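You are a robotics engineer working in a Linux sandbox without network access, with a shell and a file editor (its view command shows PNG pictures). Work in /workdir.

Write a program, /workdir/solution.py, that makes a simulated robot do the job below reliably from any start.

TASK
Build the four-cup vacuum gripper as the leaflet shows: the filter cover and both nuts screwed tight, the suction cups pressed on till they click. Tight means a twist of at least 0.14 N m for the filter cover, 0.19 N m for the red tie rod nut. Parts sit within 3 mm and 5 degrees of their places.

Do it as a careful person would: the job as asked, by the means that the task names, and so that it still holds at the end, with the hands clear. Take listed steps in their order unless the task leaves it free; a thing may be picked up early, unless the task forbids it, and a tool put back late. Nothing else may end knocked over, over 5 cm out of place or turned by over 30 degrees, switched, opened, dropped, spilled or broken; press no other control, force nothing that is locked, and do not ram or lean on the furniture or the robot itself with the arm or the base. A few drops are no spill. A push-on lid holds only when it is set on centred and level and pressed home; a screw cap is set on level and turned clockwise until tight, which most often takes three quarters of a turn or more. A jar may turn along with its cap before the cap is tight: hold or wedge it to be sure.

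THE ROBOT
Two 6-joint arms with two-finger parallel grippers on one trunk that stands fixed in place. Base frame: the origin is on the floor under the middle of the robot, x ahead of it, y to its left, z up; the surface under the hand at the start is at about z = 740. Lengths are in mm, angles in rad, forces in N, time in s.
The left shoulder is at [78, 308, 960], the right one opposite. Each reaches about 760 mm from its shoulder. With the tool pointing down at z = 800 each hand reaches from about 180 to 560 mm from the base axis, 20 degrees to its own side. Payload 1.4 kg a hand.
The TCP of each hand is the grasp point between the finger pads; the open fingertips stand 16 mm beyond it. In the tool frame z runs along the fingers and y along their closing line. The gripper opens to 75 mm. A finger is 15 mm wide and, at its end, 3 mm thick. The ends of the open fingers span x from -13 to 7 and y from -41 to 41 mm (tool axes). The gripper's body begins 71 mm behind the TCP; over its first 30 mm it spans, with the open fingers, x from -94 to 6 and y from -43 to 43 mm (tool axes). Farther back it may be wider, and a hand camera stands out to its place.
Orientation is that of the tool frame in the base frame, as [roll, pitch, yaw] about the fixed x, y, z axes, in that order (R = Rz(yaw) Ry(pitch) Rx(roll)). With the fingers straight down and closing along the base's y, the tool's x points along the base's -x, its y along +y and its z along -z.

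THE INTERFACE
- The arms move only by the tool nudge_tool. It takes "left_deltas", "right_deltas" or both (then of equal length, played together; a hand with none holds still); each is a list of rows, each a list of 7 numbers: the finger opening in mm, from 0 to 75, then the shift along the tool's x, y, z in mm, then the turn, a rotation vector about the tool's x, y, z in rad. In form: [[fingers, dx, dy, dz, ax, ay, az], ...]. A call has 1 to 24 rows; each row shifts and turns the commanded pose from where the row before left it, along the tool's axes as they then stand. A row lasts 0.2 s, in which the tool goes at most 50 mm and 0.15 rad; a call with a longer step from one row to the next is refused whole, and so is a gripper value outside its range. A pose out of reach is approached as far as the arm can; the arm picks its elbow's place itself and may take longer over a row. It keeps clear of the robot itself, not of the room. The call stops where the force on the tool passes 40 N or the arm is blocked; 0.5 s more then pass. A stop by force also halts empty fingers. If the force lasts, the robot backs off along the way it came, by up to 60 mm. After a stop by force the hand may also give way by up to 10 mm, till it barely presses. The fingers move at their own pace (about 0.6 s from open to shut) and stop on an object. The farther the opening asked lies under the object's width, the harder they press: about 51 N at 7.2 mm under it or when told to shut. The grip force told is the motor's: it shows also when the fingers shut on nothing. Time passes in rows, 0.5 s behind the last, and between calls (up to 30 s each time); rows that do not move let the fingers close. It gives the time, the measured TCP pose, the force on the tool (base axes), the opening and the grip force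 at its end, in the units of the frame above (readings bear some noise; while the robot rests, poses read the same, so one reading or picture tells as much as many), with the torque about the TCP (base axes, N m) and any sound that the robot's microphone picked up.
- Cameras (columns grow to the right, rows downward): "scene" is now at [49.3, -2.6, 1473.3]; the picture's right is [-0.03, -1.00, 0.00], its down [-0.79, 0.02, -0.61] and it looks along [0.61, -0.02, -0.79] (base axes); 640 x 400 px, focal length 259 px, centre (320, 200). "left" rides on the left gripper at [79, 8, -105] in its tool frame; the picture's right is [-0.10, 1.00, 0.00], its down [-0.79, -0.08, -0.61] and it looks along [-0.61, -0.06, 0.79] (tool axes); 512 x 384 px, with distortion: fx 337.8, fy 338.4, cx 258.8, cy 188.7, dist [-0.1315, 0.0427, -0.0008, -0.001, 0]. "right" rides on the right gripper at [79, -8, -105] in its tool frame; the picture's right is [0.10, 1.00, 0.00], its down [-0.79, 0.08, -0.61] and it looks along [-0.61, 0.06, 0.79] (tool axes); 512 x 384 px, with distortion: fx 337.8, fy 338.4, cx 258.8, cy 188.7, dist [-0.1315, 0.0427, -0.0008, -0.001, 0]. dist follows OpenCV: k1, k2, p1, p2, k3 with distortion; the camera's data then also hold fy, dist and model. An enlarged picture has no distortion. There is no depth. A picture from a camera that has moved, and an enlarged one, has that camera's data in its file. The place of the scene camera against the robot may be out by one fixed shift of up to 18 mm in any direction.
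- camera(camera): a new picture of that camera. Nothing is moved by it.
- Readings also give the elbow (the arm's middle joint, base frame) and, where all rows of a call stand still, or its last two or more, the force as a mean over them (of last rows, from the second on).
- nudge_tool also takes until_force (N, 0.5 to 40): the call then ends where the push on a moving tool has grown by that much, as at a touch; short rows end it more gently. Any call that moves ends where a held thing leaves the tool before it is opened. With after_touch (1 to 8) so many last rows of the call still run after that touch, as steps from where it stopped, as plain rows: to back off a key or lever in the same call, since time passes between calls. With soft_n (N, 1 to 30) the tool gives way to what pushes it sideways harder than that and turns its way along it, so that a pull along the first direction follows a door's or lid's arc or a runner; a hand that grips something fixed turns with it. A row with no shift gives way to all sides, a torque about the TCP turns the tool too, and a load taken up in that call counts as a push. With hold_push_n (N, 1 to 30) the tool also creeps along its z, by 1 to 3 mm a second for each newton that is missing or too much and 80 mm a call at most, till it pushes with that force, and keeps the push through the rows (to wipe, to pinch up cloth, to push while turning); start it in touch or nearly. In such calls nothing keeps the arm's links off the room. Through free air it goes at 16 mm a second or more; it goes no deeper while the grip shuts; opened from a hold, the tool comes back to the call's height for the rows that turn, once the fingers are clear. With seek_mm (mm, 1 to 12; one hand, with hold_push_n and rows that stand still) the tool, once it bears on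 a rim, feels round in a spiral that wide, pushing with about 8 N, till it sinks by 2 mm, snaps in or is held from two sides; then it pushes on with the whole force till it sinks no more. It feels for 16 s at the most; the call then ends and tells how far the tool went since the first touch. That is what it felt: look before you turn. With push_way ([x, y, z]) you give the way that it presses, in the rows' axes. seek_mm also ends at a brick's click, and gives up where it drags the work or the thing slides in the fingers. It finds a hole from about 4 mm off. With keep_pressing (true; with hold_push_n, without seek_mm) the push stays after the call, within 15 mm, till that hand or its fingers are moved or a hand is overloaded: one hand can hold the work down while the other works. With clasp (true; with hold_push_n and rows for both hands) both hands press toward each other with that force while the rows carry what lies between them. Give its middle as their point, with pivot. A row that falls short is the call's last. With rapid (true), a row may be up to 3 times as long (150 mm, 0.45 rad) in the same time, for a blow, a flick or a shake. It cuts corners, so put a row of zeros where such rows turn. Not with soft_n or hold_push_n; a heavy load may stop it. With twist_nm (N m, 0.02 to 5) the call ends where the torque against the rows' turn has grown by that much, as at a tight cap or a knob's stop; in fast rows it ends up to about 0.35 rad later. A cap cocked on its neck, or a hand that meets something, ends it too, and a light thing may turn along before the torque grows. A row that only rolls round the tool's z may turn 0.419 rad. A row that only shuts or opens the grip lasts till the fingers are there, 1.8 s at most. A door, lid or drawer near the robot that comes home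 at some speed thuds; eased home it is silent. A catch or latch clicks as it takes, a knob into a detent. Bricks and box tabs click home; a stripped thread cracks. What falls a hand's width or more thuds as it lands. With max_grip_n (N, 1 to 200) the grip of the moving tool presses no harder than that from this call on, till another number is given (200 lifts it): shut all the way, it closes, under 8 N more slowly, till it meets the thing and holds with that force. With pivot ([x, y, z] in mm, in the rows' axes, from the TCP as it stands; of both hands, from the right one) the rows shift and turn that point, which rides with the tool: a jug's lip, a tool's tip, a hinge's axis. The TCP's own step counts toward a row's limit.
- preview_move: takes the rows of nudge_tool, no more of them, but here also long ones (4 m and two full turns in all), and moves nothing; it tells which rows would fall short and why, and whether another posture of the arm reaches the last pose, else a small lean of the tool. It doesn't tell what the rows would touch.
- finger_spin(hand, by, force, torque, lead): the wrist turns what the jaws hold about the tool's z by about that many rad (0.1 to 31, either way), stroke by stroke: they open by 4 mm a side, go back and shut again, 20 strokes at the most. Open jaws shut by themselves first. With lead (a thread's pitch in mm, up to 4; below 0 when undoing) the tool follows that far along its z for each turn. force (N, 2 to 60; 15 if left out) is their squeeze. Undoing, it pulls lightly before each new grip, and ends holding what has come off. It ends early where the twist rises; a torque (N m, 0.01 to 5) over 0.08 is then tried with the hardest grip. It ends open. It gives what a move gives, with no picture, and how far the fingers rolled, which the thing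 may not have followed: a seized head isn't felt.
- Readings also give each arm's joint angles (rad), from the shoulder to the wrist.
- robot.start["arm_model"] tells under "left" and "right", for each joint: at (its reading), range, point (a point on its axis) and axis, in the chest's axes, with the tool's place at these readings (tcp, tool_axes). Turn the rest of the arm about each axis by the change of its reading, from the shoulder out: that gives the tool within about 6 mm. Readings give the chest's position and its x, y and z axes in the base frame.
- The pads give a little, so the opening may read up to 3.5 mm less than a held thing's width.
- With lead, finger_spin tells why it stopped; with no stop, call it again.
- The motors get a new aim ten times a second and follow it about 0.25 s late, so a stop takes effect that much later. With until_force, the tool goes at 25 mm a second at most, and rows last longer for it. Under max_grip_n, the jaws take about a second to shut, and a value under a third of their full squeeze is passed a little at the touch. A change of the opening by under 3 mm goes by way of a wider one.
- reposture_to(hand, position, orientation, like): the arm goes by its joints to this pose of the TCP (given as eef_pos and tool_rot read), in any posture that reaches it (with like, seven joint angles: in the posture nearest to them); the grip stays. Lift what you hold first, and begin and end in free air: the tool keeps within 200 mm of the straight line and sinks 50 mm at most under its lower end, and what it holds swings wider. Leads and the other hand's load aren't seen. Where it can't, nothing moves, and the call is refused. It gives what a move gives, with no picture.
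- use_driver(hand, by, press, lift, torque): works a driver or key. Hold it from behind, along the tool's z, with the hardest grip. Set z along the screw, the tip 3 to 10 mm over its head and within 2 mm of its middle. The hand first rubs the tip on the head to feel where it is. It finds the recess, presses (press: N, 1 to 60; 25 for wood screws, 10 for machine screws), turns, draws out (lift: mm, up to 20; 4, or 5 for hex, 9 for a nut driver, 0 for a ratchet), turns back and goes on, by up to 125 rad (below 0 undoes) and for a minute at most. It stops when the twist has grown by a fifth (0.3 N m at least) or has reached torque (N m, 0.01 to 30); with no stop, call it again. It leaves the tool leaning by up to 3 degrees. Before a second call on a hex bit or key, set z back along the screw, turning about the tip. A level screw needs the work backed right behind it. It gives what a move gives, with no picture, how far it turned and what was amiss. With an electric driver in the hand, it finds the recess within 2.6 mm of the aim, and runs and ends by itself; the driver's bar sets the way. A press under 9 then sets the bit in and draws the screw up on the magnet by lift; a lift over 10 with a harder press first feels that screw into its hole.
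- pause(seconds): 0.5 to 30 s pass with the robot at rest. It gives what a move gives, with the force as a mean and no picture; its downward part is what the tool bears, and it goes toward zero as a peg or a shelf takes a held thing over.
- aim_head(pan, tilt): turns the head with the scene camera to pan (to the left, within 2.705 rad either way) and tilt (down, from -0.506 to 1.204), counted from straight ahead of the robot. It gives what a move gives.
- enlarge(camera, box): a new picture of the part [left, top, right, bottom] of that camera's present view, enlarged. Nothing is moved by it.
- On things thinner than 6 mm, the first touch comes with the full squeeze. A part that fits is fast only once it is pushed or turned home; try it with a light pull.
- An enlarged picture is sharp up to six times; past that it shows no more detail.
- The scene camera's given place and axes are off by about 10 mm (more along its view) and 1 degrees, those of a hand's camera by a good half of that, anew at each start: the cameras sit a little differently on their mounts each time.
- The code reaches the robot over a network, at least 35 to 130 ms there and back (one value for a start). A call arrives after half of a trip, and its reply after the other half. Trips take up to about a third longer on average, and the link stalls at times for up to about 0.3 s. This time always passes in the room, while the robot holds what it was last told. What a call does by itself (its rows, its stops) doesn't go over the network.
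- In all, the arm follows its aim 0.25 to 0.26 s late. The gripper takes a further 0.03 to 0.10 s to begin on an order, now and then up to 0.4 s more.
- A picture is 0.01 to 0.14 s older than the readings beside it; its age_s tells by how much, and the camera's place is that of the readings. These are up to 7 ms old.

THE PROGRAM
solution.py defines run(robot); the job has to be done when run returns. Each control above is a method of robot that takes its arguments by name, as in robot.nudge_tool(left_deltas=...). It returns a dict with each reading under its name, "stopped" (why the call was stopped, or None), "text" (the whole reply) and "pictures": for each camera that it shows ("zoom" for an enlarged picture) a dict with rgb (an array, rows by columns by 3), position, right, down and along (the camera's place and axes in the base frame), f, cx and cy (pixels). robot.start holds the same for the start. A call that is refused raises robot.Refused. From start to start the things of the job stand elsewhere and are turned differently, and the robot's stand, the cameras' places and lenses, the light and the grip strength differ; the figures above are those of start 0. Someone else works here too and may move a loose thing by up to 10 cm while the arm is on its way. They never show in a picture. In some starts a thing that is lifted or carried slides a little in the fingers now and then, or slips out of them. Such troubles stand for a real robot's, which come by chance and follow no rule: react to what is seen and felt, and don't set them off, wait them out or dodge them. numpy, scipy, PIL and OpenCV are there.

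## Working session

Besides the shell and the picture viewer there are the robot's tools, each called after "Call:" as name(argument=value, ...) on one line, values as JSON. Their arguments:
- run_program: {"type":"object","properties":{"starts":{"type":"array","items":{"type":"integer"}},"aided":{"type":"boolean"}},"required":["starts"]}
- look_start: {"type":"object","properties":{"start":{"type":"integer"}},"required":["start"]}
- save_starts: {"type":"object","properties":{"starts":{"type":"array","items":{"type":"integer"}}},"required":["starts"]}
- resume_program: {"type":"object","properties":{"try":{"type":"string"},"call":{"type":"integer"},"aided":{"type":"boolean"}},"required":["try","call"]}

Start 0 reads:
time_s: 0.0
left_eef_pos: [288.0, 424.9, 984.6]
left_tool_rot: [3.129, 0.005, -3.14]
left_wrist_force: [0.2, -0.4, -0.3]
left_ft_torque: [-0.02, 0.0, -0.03]
left_grip_width: 75.1
left_finger_force: 0.1
left_joint angles: [-0.426, 0.094, 0.0, 1.709, 1.33, 1.581, -0.424]
left_elbow: [100.9, 319.1, 1222.9]
right_eef_pos: [367.2, -259.2, 961.9]
right_tool_rot: [3.14, -0.005, 3.14]
right_wrist_force: [-0.9, 0.1, -0.8]
right_ft_torque: [0.01, -0.01, 0.0]
right_grip_width: 75.1
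right_finger_force: 0.1
right_joint angles: [0.115, 0.318, 0.0, 1.527, 1.3, 1.569, 0.115]
right_elbow: [162.1, -288.0, 1210.9]
chest position: [0.1, 0.0, 959.9]
chest axes: [[1.0, 0.0, 0.0], [0.0, 1.0, 0.0], [0.0, 0.0, 1.0]]
head pan, tilt: [-0.026, 0.909]
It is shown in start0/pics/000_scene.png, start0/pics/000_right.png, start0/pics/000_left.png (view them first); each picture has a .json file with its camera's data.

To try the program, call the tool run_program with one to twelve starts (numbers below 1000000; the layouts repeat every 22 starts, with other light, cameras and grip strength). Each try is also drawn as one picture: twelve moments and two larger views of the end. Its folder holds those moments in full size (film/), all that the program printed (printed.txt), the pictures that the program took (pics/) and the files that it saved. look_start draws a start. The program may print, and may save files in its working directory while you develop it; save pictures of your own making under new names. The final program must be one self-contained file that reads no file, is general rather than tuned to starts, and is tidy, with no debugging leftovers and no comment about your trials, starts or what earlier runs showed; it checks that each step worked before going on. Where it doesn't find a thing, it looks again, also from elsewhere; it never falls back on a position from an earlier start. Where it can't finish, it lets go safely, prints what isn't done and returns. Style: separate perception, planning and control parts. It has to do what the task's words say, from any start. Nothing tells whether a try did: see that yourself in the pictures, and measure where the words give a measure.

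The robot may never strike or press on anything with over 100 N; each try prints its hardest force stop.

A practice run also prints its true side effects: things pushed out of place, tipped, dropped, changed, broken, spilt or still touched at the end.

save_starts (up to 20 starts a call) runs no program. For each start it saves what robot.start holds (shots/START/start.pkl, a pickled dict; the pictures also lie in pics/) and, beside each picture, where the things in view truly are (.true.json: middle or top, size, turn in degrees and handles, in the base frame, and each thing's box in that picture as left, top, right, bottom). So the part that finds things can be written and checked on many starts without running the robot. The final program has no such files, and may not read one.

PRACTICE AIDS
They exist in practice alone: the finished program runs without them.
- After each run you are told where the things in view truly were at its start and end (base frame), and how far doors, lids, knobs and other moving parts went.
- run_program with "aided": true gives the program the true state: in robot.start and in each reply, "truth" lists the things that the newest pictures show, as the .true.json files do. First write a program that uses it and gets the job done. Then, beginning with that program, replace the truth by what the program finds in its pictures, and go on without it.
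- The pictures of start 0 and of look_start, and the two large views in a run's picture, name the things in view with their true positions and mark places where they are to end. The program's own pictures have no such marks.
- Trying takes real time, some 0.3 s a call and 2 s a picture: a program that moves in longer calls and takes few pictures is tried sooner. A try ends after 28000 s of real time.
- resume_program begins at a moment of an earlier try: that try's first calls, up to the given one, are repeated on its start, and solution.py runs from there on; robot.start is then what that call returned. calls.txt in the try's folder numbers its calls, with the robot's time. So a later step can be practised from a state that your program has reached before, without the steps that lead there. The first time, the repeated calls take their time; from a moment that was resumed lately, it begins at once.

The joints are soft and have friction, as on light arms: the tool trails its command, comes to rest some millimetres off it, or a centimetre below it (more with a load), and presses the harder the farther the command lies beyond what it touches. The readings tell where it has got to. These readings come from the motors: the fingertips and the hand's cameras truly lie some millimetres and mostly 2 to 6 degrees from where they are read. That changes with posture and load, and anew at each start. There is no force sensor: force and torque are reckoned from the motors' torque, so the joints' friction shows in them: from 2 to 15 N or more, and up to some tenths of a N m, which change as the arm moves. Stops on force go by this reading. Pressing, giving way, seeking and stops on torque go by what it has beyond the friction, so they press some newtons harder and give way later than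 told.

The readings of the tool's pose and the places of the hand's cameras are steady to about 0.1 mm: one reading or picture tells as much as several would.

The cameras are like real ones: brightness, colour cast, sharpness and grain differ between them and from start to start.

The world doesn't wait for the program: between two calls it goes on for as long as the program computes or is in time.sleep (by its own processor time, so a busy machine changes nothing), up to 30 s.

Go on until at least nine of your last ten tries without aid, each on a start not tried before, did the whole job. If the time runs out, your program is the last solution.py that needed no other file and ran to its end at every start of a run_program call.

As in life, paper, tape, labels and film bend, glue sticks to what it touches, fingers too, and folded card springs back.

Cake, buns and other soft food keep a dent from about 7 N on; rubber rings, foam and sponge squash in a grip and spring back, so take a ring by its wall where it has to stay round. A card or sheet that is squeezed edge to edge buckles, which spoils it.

```bash
cd /workdir; ls -laR . | head -50; for f in start0/pics/*.json; do echo $f; cat $f; echo; done; nproc; free -g; python3 -V
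```

```text
.:
total 16
drwxr-xr-x  4 agent agent 4096 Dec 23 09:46 .
drwxr-xr-x 22 root  root  4096 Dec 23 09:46 ..
drwxr-xr-x  2 agent agent 4096 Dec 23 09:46 pics
drwxr-xr-x  3 agent agent 4096 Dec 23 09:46 start0

./pics:
total 8
drwxr-xr-x 2 agent agent 4096 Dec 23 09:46 .
drwxr-xr-x 4 agent agent 4096 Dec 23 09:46 ..

./start0:
total 12
drwxr-xr-x 3 agent agent 4096 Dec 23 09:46 .
drwxr-xr-x 4 agent agent 4096 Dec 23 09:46 ..
drwxr-xr-x 2 agent agent 4096 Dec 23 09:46 pics

./start0/pics:
total 924
drwxr-xr-x 2 agent agent   4096 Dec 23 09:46 .
drwxr-xr-x 3 agent agent   4096 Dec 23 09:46 ..
-rw-r--r-- 1 agent agent    275 Jan  1  1970 000_left.json
-rw-r--r-- 1 agent agent 261620 Jan  1  1970 000_left.png
-rw-r--r-- 1 agent agent    274 Jan  1  1970 000_right.json
-rw-r--r-- 1 agent agent 240394 Jan  1  1970 000_right.png
-rw-r--r-- 1 agent agent    194 Jan  1  1970 000_scene.json
-rw-r--r-- 1 agent agent 419248 Jan  1  1970 000_scene.png
start0/pics/000_left.json
{"position": [209.0, 430.8, 1089.0], "right": [0.0964, 0.9953, 0.0134], "down": [0.784, -0.0842, 0.6151], "along": [0.6133, -0.0487, -0.7883], "f": 337.8, "cx": 258.8, "cy": 188.7, "fy": 338.4, "dist": [-0.1315, 0.0427, -0.0008, -0.001, 0], "model": "radial", "age_s": 0.117}
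start0/pics/000_right.json
{"position": [288.1, -267.7, 1066.5], "right": [-0.0959, 0.9953, 0.0022], "down": [0.79, 0.0748, 0.6086], "along": [0.6056, 0.0601, -0.7935], "f": 337.8, "cx": 258.8, "cy": 188.7, "fy": 338.4, "dist": [-0.1315, 0.0427, -0.0008, -0.001, 0], "model": "radial", "age_s": 0.119}
start0/pics/000_scene.json
{"position": [49.3, -2.6, 1473.3], "right": [-0.027, -0.9996, 0.0], "down": [-0.7886, 0.0213, -0.6146], "along": [0.6143, -0.0166, -0.7889], "f": 259.3, "cx": 320.0, "cy": 200.0, "age_s": 0.102}
2
               total        used        free      shared  buff/cache   available
Mem:               3           0           3           0           0           3
Swap:              0           0           0
Python 3.13.15
```

View /workdir/start0/pics/000_scene.png

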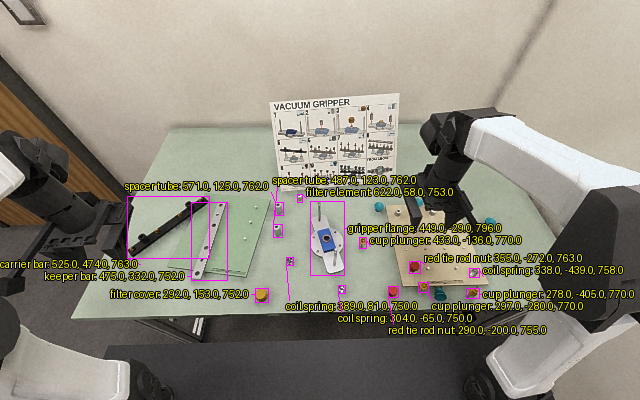

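View /workdir/start0/pics/000_right.png

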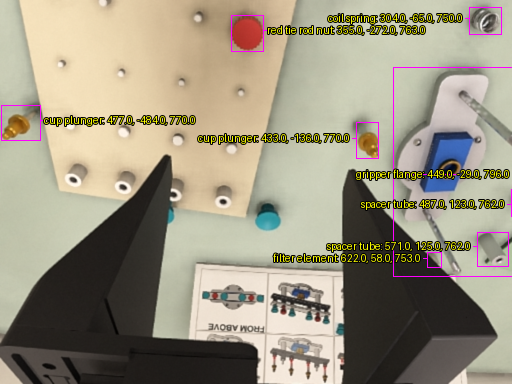

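View /workdir/start0/pics/000_left.png

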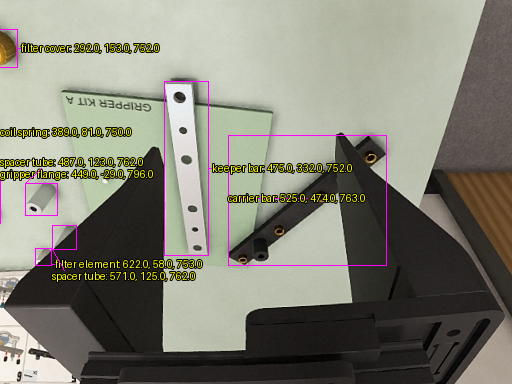

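```bash
cd /workdir; cat > solution.py <<'EOF'
import numpy as np, pickle
from PIL import Image
def run(robot):
    s = robot.start
    print(s.keys())
    print(s['text'])
    for k,v in s.items():
        if k not in('pictures','text'): print(k, v)
    print([m for m in dir(robot) if not m.startswith('_')])
    r = robot.enlarge(camera='scene', box=[265,85,405,185])
    print(r['text'])
    print({k:v for k,v in r['pictures']['zoom'].items() if k!='rgb'}, r['pictures']['zoom']['rgb'].shape)
    for b in ([268,95,338,140],[335,92,405,140],[272,135,342,185],[335,135,405,185]):
        r = robot.enlarge(camera='scene', box=b)
    for b in ([120,185,280,300],[250,185,400,310],[360,185,520,310]):
        r = robot.enlarge(camera='scene', box=b)
EOF
```

```text
(no output)
```

Call:
run_program(starts=[0], aided=true)

```text
start 0: the program ran to its end; ended at 0 s after 8 calls; force stops 0; side effects: none; picture: runs/001_start0/film.png
truly, at the start (base frame, mm): gripper flange middle [449.0, -29.0, 796.0], turned -165.0 degrees; filter element middle [622.0, 58.0, 753.0], turned -39.0 degrees; spacer tube middle [571.0, 125.0, 762.0], turned 28.0 degrees; spacer tube middle [487.0, 123.0, 762.0], turned -123.0 degrees; carrier bar middle [525.0, 474.0, 763.0], turned -43.0 degrees; keeper bar middle [475.0, 332.0, 752.0], turned 176.0 degrees; cup plunger middle [433.0, -136.0, 770.0], turned -142.0 degrees; coil spring middle [389.0, 81.0, 750.0], turned -13.0 degrees; cup plunger middle [278.0, -405.0, 770.0], turned -85.0 degrees; coil spring middle [304.0, -65.0, 750.0], turned 106.0 degrees; cup plunger middle [297.0, -280.0, 770.0], turned 113.0 degrees; coil spring middle [338.0, -439.0, 758.0], turned 68.0 degrees; cup plunger middle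 [477.0, -484.0, 770.0], turned 157.0 degrees; filter cover middle [292.0, 153.0, 752.0], turned -176.0 degrees; red tie rod nut middle [290.0, -200.0, 755.0], turned -68.0 degrees; red tie rod nut middle [355.0, -272.0, 763.0], turned 15.0 degrees
truly, at the end (base frame, mm): gripper flange middle [449.0, -29.0, 796.0], turned -165.0 degrees; filter element middle [622.0, 58.0, 753.0], turned -39.0 degrees; spacer tube middle [571.0, 125.0, 762.0], turned 28.0 degrees; spacer tube middle [487.0, 123.0, 762.0], turned -123.0 degrees; carrier bar middle [525.0, 474.0, 763.0], turned -43.0 degrees; keeper bar middle [475.0, 332.0, 752.0], turned 176.0 degrees; cup plunger middle [433.0, -136.0, 770.0], turned -142.0 degrees; coil spring middle [389.0, 81.0, 750.0], turned -13.0 degrees; cup plunger middle [278.0, -405.0, 770.0], turned -85.0 degrees; coil spring middle [304.0, -65.0, 750.0], turned 106.0 degrees; cup plunger middle [297.0, -280.0, 770.0], turned 113.0 degrees; coil spring middle [338.0, -439.0, 758.0], turned 68.0 degrees; cup plunger middle [477.0, -484.0, 770.0], turned 157.0 degrees; filter cover middle [292.0, 153.0, 752.0], turned -176.0 degrees; red tie rod nut middle [290.0, -200.0, 755.0], turned -68.0 degrees; red tie rod nut middle [355.0, -272.0, 763.0], turned 15.0 degrees
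': [338.0, -439.0, 758.0], 'size': [18.0, 17.0, 20.0], 'yaw': 68.0, 'tilt': 0, 'foot_top_z': [748.0, 768.0]}, {'name': 'cup plunger', 'centre': [477.0, -484.0, 770.0], 'size': [20.0, 20.0, 61.0], 'yaw': 157.0, 'tilt': 0, 'foot_top_z': [740.0, 801.0]}, {'name': 'filter cover', 'centre': [292.0, 153.0, 752.0], 'size': [32.0, 32.0, 24.0], 'yaw': -176.0, 'tilt': 0, 'foot_top_z': [740.0, 763.0]}, {'name': 'red tie rod nut', 'centre': [290.0, -200.0, 755.0], 'size': [26.0, 26.0, 31.0], 'yaw': -68.0, 'tilt': 0, 'foot_top_z': [740.0, 771.0]}, {'name': 'red tie rod nut', 'centre': [355.0, -272.0, 763.0], 'size': [26.0, 26.0, 31.0], 'yaw': 15.0, 'tilt': 0, 'foot_top_z': [748.0, 779.0]}]
arm_model {'left': {'at': [-0.42534, 0.0946, 0.0, 1.7085, 1.32907, 1.58057, -0.42394], 'range': [[-2.58309, 3.01942], [-1.53589, 2.05949], [0.0, 0.0], [0.03491, 3.05433], [-1.53589, 1.53589], [0.03491, 3.10669], [-2.05949, 2.05949]], 'point': [[60.0, 300.0, -40.9], [78.2, 308.2, 0.0], [78.2, 308.2, 0.0], [100.9, 318.5, 262.8], [330.7, 422.6, 264.8], [367.3, 439.2, 191.2], [331.5, 423.3, 155.5]], 'axis': [[0.0, 0.0, -1.0], [-0.4126, 0.9109, 0.0], [0.0, 0.0, 0.0], [-0.4126, 0.9109, 0.0], [-0.4126, 0.9109, 0.0], [0.9109, 0.4126, 0.0093], [-0.0044, -0.0127, 0.9999]], 'slides': [False, False, False, False, False, False, False], 'tcp': [288.1, 424.9, 24.3], 'tool_axes': [[-1.0, -0.0013, -0.0045], [-0.0013, 0.9999, 0.0127], [0.0044, 0.0127, -0.9999]]}, 'right': {'at': [0.11484, 0.31835, 0.0, 1.52786, 1.30027, 1.5687, 0.11589], 'range': [[-2.58309, 3.01942], [-1.53589, 2.05949], [0.0, 0.0], [0.03491, 3.05433], [-1.53589, 1.53589], [0.03491, 3.10669], [-2.05949, 2.05949]], 'point': [[60.0, -300.0, -40.9], [79.9, -297.7, 0.0], [79.9, -297.7, 0.0], [161.9, -288.2, 250.7], [412.4, -259.3, 241.9], [451.2, -254.9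, 167.7], [411.8, -259.4, 132.6]], 'axis': [[0.0, 0.0, 1.0], [-0.1146, 0.9934, 0.0], [0.0, 0.0, 0.0], [-0.1146, 0.9934, 0.0], [-0.1146, 0.9934, 0.0], [-0.9934, -0.1146, 0.0049], [-0.0051, 0.0015, -1.0]], 'slides': [False, False, False, False, False, False, False], 'tcp': [367.2, -259.1, 1.8], 'tool_axes': [[-1.0, 0.0011, 0.0051], [0.0011, 1.0, 0.0015], [-0.0051, 0.0015, -1.0]]}}
['Refused', 'start']
4.00 times; it has an f, cx and cy of its own
{'position': array([  49.3,   -2.6, 1473.3]), 'right': array([-0.027 , -0.9996,  0.    ]), 'down': array([-0.7886,  0.0213, -0.6146]), 'along': array([ 0.6143, -0.0166, -0.7889]), 'f': 1037.1, 'cx': 260.0, 'cy': 460.0, 'age_s': 0.119} (400, 640, 3)
```

Call:
save_starts(starts=[0,1,2,3,4,5,6,7,8,9,10,11,12,13,14,15,16,17,18,19])

```text
shots/0: start.pkl, pics/000_scene.true.json, pics/000_right.true.json, pics/000_left.true.json
shots/1: start.pkl, pics/000_scene.true.json, pics/000_right.true.json, pics/000_left.true.json
shots/2: start.pkl, pics/000_scene.true.json, pics/000_right.true.json, pics/000_left.true.json
shots/3: start.pkl, pics/000_scene.true.json, pics/000_right.true.json, pics/000_left.true.json
shots/4: start.pkl, pics/000_scene.true.json, pics/000_right.true.json, pics/000_left.true.json
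shots/5: start.pkl, pics/000_scene.true.json, pics/000_right.true.json, pics/000_left.true.json
shots/6: start.pkl, pics/000_scene.true.json, pics/000_right.true.json, pics/000_left.true.json
shots/7: start.pkl, pics/000_scene.true.json, pics/000_right.true.json, pics/000_left.true.json
shots/8: start.pkl, pics/000_scene.true.json, pics/000_right.true.json, pics/000_left.true.json
shots/9: start.pkl, pics/000_scene.true.json, pics/000_right.true.json, pics/000_left.true.json
shots/10: start.pkl, pics/000_scene.true.json, pics/000_right.true.json, pics/000_left.true.json
shots/11: start.pkl, pics/000_scene.true.json, pics/000_right.true.json, pics/000_left.true.json
shots/12: start.pkl, pics/000_scene.true.json, pics/000_right.true.json, pics/000_left.true.json
shots/13: start.pkl, pics/000_scene.true.json, pics/000_right.true.json, pics/000_left.true.json
shots/14: start.pkl, pics/000_scene.true.json, pics/000_right.true.json, pics/000_left.true.json
shots/15: start.pkl, pics/000_scene.true.json, pics/000_right.true.json, pics/000_left.true.json
shots/16: start.pkl, pics/000_scene.true.json, pics/000_right.true.json, pics/000_left.true.json
shots/17: start.pkl, pics/000_scene.true.json, pics/000_right.true.json, pics/000_left.true.json
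shots/18: start.pkl, pics/000_scene.true.json, pics/000_right.true.json, pics/000_left.true.json
shots/19: start.pkl, pics/000_scene.true.json, pics/000_right.true.json, pics/000_left.true.json
```

```bash
cd /workdir; ls -R runs/001_start0; cat runs/001_start0/printed.txt | cut -c1-1500; cat runs/001_start0/calls.txt; cat shots/0/pics/000_scene.true.json
```

```text
runs/001_start0:
calls.txt
film
film.png
pics
printed.txt
solution.py

runs/001_start0/film:
00_0s.png
01_0s.png
02_0s.png
03_0s.png
04_0s.png
05_0s.png
06_0s.png
07_0s.png
08_0s.png
09_0s.png
10_0s.png
11_0s.png

runs/001_start0/pics:
000_left.json
000_left.png
000_right.json
000_right.png
000_scene.json
000_scene.png
001_zoom.json
001_zoom.png
002_zoom.json
002_zoom.png
003_zoom.json
003_zoom.png
004_zoom.json
004_zoom.png
005_zoom.json
005_zoom.png
006_zoom.json
006_zoom.png
007_zoom.json
007_zoom.png
008_zoom.json
008_zoom.png
dict_keys(['stopped', 'text', 'time_s', 'left_eef_pos', 'left_tool_rot', 'left_wrist_force', 'left_ft_torque', 'left_grip_width', 'left_finger_force', 'left_joint angles', 'left_elbow', 'right_eef_pos', 'right_tool_rot', 'right_wrist_force', 'right_ft_torque', 'right_grip_width', 'right_finger_force', 'right_joint angles', 'right_elbow', 'chest position', 'chest axes', 'head pan, tilt', 'truth', 'pictures', 'arm_model'])
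time_s: 0.0
left_eef_pos: [288.0, 424.9, 984.6]
left_tool_rot: [3.129, 0.005, -3.14]
left_wrist_force: [0.2, -0.4, -0.3]
left_ft_torque: [-0.02, 0.0, -0.03]
left_grip_width: 75.1
left_finger_force: 0.1
left_joint angles: [-0.426, 0.094, 0.0, 1.709, 1.33, 1.581, -0.424]
left_elbow: [100.9, 319.1, 1222.9]
right_eef_pos: [367.2, -259.2, 961.9]
right_tool_rot: [3.14, -0.005, 3.14]
right_wrist_force: [-0.9, 0.1, -0.8]
right_ft_torque: [0.01, -0.01, 0.0]
right_grip_width: 75.1
right_finger_force: 0.1
right_joint angles: [0.115, 0.318, 0.0, 1.527, 1.3, 1.569, 0.115]
right_elbow: [162.1, -288.0, 1210.9]
chest position: [0.1, 0.0, 959.9]
chest axes: [[1.0, 0.0, 0.0], [0.0, 1.0, 0.0], [0.0, 0.0, 1.0]]
head pan, tilt: [-0.026, 0.909]
stopped None
time_s 0.0
left_eef_pos [288.0, 424.9, 984.6]
left_tool_rot [3.129, 0.005, -3.14]
left_wrist_force [0.2, -0.4, -0.3]
left_ft_torque [-0.02, 0.0, -0.03]
left_grip_width 75.1
left_finger_force 0.1
left_joint angles [-0.426, 0.094, 0.0, 1.709, 1.33, 1.581, -0.424]
left_elbow [100.9, 319.1, 1222.9]
right_eef_pos [367.2, -259.2, 961.9]
right_tool_rot [3.14, -0.005, 3.14]
right_wrist_force [-0.9, 0.1, -0.8]
right_ft_torque [0.01, -0.01, 0.0]
right_grip_width 75.1
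right_finger_force 0.1
right_joint angles [0.115, 0.318, 0.0, 1.527, 1.3, 1.569, 0.115]
right_elbow [162.1, -288.0, 1210.9]
chest position [0.1, 0.0, 959.9]
chest axes [[1.0, 0.0, 0.0], [0.0, 1.0, 0.0], [0.0, 0.0, 1.0]]
head pan, tilt [-0.026, 0.909]
truth [{'name': 'gripper flange', 'centre': [449.0, -29.0, 796.0], 'size': [200.0, 104.0, 112.0], 'yaw': -165.0, 'tilt': 0, 'foot_top_z': [740.0, 852.0]}, {'name': 'filter element', 'centre': [622.0, 58.0, 753.0], 'size': [17.0, 17.0, 26.0], 'yaw': -39.0, 'tilt': 0, 'foot_top_z': [740.0, 766.0]}, {'name': 'spacer tube', 'centre': [571.0, 125.0, 762.0], 'size': [22.0, 21.0, 44.0], 'yaw': 28.0, 'tilt': 0, 'foot_top_z': [740.0, 784.0]}, {'name': 'spacer tube', 'centre': [487.0, 123.0, 762.0], 'size': [22.0, 21.0, 44.0], 'yaw': -123.0, 'tilt': 0, 'foot_top_z': [740.0, 784.0]}, {'name': 'carrier bar', 'centre': [525.0, 474.0, 763.0], 'size': [270.0, 32.0, 36.0], 'yaw': -43.0, 'tilt': 3, 'foot_top_z': [740.0, 786.0]}, {'name': 'keeper bar', 'centre': [475.0, 332.0, 752.0], 'size': [270.0, 28.0, 8.0], 'yaw': 176.0, 'tilt': 0, 'foot_top_z': [748.0, 756.0]}, {'name': 'cup plunger', 'centre': [433.0, -136.0, 770.0], 'size': [20.0, 20.0, 61.0], 'yaw': -142.0, 'tilt': 0, 'foot_top_z': [740.0, 801.0]}, {'name': 'coil spring', 'centre': [389.0, 81.0, 750.0], 'size': [18.0, 17.0, 20.0], 'yaw': -13.0, 'tilt': 0, 'foot_top_z': [740.0, 760.0]}, {'name': 'cup plunger', 'centre': [278.0, -405.0, 770.0], 'size': [20.0, 20.0, 61.0], 'yaw': -85.0, 'tilt': 0, 'foot_top_z': [740.0, 801.0]}, {'name': 'coil spring', 'centre': [304.0, -65.0, 750.0], 'size': [18.0, 17.0, 20.0], 'yaw': 106.0, 'tilt': 0, 'foot_top_z': [740.0, 760.0]}, {'name': 'cup plunger', 'centre': [297.0, -280.0, 770.0], 'size': [20.0,
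arm_model {'left': {'at': [-0.42534, 0.0946, 0.0, 1.7085, 1.32907, 1.58057, -0.42394], 'range': [[-2.58309, 3.01942], [-1.53589, 2.05949], [0.0, 0.0], [0.03491, 3.05433], [-1.53589, 1.53589], [0.03491, 3.10669], [-2.05949, 2.05949]], 'point': [[60.0, 300.0, -40.9], [78.2, 308.2, 0.0], [78.2, 308.2, 0.0], [100.9, 318.5, 262.8], [330.7, 422.6, 264.8], [367.3, 439.2, 191.2], [331.5, 423.3, 155.5]], 'axis': [[0.0, 0.0, -1.0], [-0.4126, 0.9109, 0.0], [0.0, 0.0, 0.0], [-0.4126, 0.9109, 0.0], [-0.4126, 0.9109, 0.0], [0.9109, 0.4126, 0.0093], [-0.0044, -0.0127, 0.9999]], 'slides': [False, False, False, False, False, False, False], 'tcp': [288.1, 424.9, 24.3], 'tool_axes': [[-1.0, -0.0013, -0.0045], [-0.0013, 0.9999, 0.0127], [0.0044, 0.0127, -0.9999]]}, 'right': {'at': [0.11484, 0.31835, 0.0, 1.52786, 1.30027, 1.5687, 0.11589], 'range': [[-2.58309, 3.01942], [-1.53589, 2.05949], [0.0, 0.0], [0.03491, 3.05433], [-1.53589, 1.53589], [0.03491, 3.10669], [-2.05949, 2.05949]], 'point': [[60.0, -300.0, -40.9], [79.9, -297.7, 0.0], [79.9, -297.7, 0.0], [161.9, -288.2, 250.7], [412.4, -259.3, 241.9], [451.2, -254.9, 167.7], [411.8, -259.4, 132.6]], 'axis': [[0.0, 0.0, 1.0], [-0.1146, 0.9934, 0.0], [0.0, 0.0, 0.0], [-0.1146, 0.9934, 0.0], [-0.1146, 0.9934, 0.0], [-0.9934, -0.1146, 0.0049], [-0.0051, 0.0015, -1.0]], 'slides': [False, False, False, False, False, False, False], 'tcp': [367.2, -259.1, 1.8], 'tool_axes': [[-1.0, 0.0011, 0.0051], [0.0011, 1.0, 0.0015], [-0.0051, 0.0015, -1.0]]}}
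['Refused', 'start']
4.00 times; it has an f, cx and cy of its own
{'position': array([  49.3,   -2.6, 1473.3]), 'right': array([-0.027 , -0.9996,  0.    ]), 'down': array([-0.7886,  0.0213, -0.6146]), 'along': array([ 0.6143, -0.0166, -0.7889]), 'f': 1037.1, 'cx': 260.0, 'cy': 460.0, 'age_s': 0.119} (400, 640, 3)
1 0.1 s enlarge
2 0.1 s enlarge
3 0.2 s enlarge
4 0.2 s enlarge
5 0.3 s enlarge
6 0.3 s enlarge
7 0.4 s enlarge
8 0.4 s enlarge
{"time_s": 0.0, "things": [{"name": "gripper flange", "centre": [449.0, -29.0, 796.0], "size": [200.0, 104.0, 112.0], "yaw": -165.0, "tilt": 0, "foot_top_z": [740.0, 852.0], "box": [310, 201, 344, 275]}, {"name": "filter element", "centre": [622.0, 58.0, 753.0], "size": [17.0, 17.0, 26.0], "yaw": -39.0, "tilt": 0, "foot_top_z": [740.0, 766.0], "box": [297, 194, 302, 202]}, {"name": "spacer tube", "centre": [571.0, 125.0, 762.0], "size": [22.0, 21.0, 44.0], "yaw": 28.0, "tilt": 0, "foot_top_z": [740.0, 784.0], "box": [275, 202, 283, 215]}, {"name": "spacer tube", "centre": [487.0, 123.0, 762.0], "size": [22.0, 21.0, 44.0], "yaw": -123.0, "tilt": 0, "foot_top_z": [740.0, 784.0], "box": [273, 224, 282, 237]}, {"name": "carrier bar", "centre": [525.0, 474.0, 763.0], "size": [270.0, 32.0, 36.0], "yaw": -43.0, "tilt": 3, "foot_top_z": [740.0, 786.0], "box": [127, 196, 209, 258]}, {"name": "keeper bar", "centre": [475.0, 332.0, 752.0], "size": [270.0, 28.0, 8.0], "yaw": 176.0, "tilt": 0, "foot_top_z": [748.0, 756.0], "box": [191, 202, 227, 280]}, {"name": "cup plunger", "centre": [433.0, -136.0, 770.0], "size": [20.0, 20.0, 61.0], "yaw": -142.0, "tilt": 0, "foot_top_z": [740.0, 801.0], "box": [359, 237, 366, 248]}, {"name": "coil spring", "centre": [389.0, 81.0, 750.0], "size": [18.0, 17.0, 20.0], "yaw": -13.0, "tilt": 0, "foot_top_z": [740.0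, 760.0], "box": [286, 257, 293, 265]}, {"name": "cup plunger", "centre": [278.0, -405.0, 770.0], "size": [20.0, 20.0, 61.0], "yaw": -85.0, "tilt": 0, "foot_top_z": [740.0, 801.0], "box": [466, 288, 479, 298]}, {"name": "coil spring", "centre": [304.0, -65.0, 750.0], "size": [18.0, 17.0, 20.0], "yaw": 106.0, "tilt": 0, "foot_top_z": [740.0, 760.0], "box": [338, 285, 345, 293]}, {"name": "cup plunger", "centre": [297.0, -280.0, 770.0], "size": [20.0, 20.0, 61.0], "yaw": 113.0, "tilt": 0, "foot_top_z": [740.0, 801.0], "box": [418, 282, 428, 292]}, {"name": "coil spring", "centre": [338.0, -439.0, 758.0], "size": [18.0, 17.0, 20.0], "yaw": 68.0, "tilt": 0, "foot_top_z": [748.0, 768.0], "box": [469, 268, 479, 277]}, {"name": "cup plunger", "centre": [477.0, -484.0, 770.0], "size": [20.0, 20.0, 61.0], "yaw": 157.0, "tilt": 0, "foot_top_z": [740.0, 801.0]}, {"name": "filter cover", "centre": [292.0, 153.0, 752.0], "size": [32.0, 32.0, 24.0], "yaw": -176.0, "tilt": 0, "foot_top_z": [740.0, 763.0], "box": [255, 288, 268, 302]}, {"name": "red tie rod nut", "centre": [290.0, -200.0, 755.0], "size": [26.0, 26.0, 31.0], "yaw": -68.0, "tilt": 0, "foot_top_z": [740.0, 771.0], "box": [388, 286, 398, 297]}, {"name": "red tie rod nut", "centre": [355.0, -272.0, 763.0], "size": [26.0, 26.0, 31.0], "yaw": 15.0, "tilt": 0, "foot_top_z": [748.0, 779.0], "box": [409, 261, 420, 273]}]}
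```

View /workdir/runs/001_start0/pics/001_zoom.png

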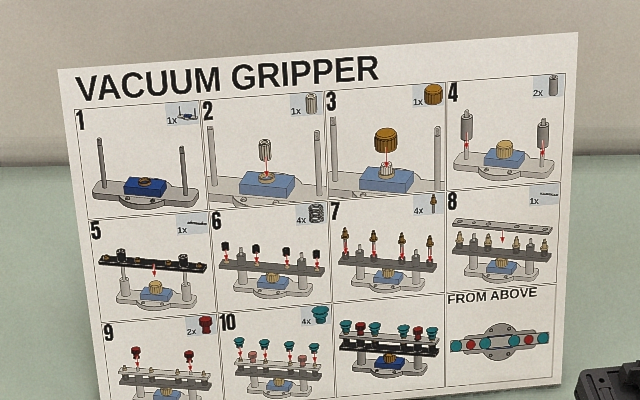

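View /workdir/runs/001_start0/film.png

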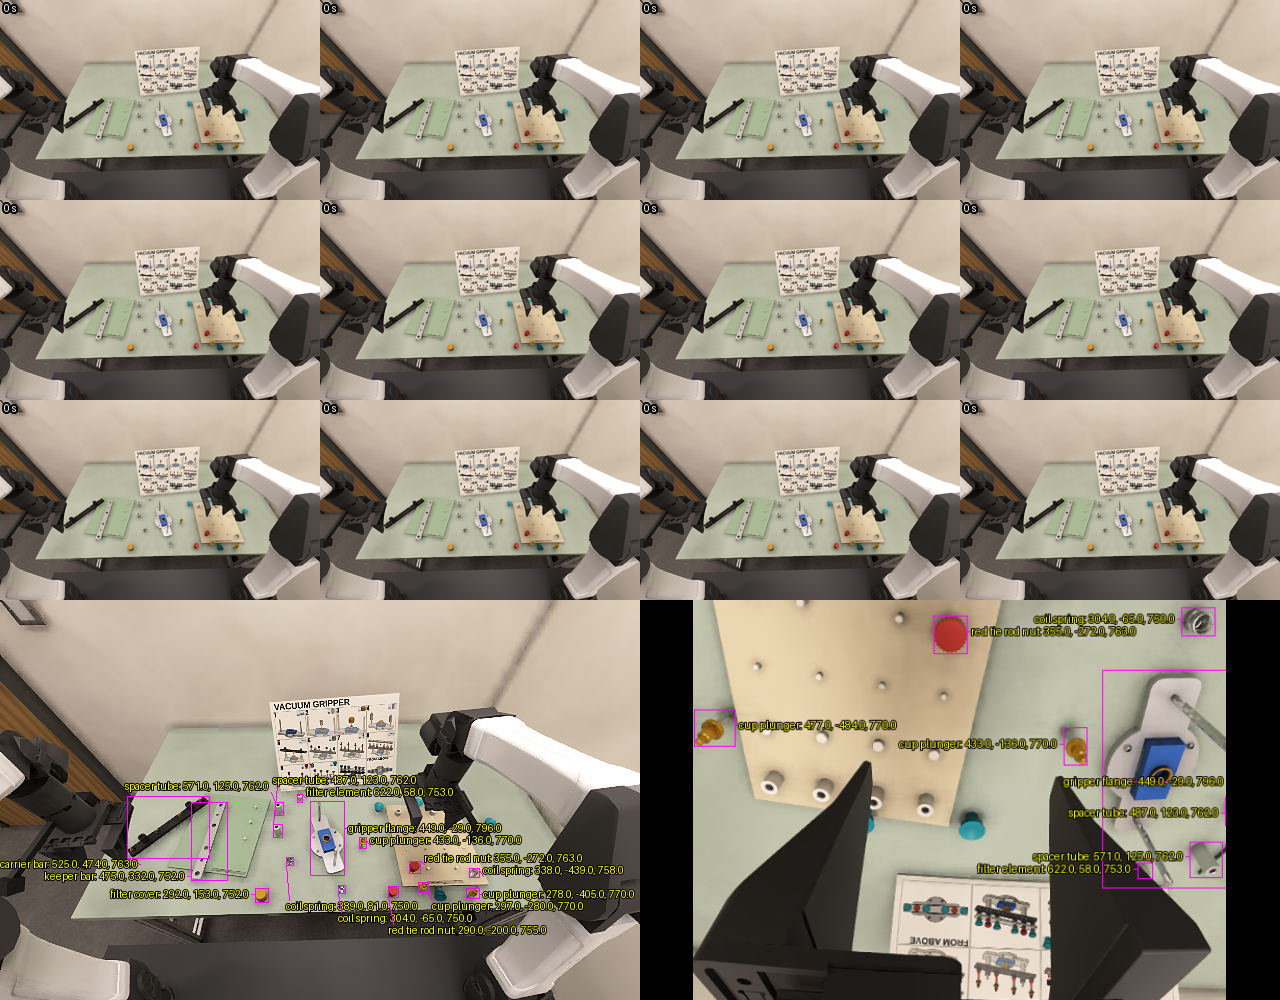

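```bash
cd /workdir; mkdir -p tmp; cat > mont.py <<'EOF'
import sys
from PIL import Image
def mont(files, out, cols=2, scale=1.0):
    ims=[Image.open(f).convert('RGB') if isinstance(f,str) else Image.fromarray(f) for f in files]
    w=max(i.width for i in ims);h=max(i.height for i in ims)
    rows=(len(ims)+cols-1)//cols
    M=Image.new('RGB',(w*cols,h*rows))
    for k,i in enumerate(ims): M.paste(i,((k%cols)*w,(k//cols)*h))
    if scale!=1: M=M.resize((int(M.width*scale),int(M.height*scale)),Image.LANCZOS)
    M.save(out)
if __name__=='__main__':
    mont(sys.argv[4:],sys.argv[1],int(sys.argv[2]),float(sys.argv[3]))
EOF
python3 mont.py tmp/a.png 2 1.2 runs/001_start0/pics/00[2-5]_zoom.png;python3 mont.py tmp/b.png 2 1.2 runs/001_start0/pics/00[6-8]_zoom.png; pip list 2>/dev/null
```

```text
(no output)
```

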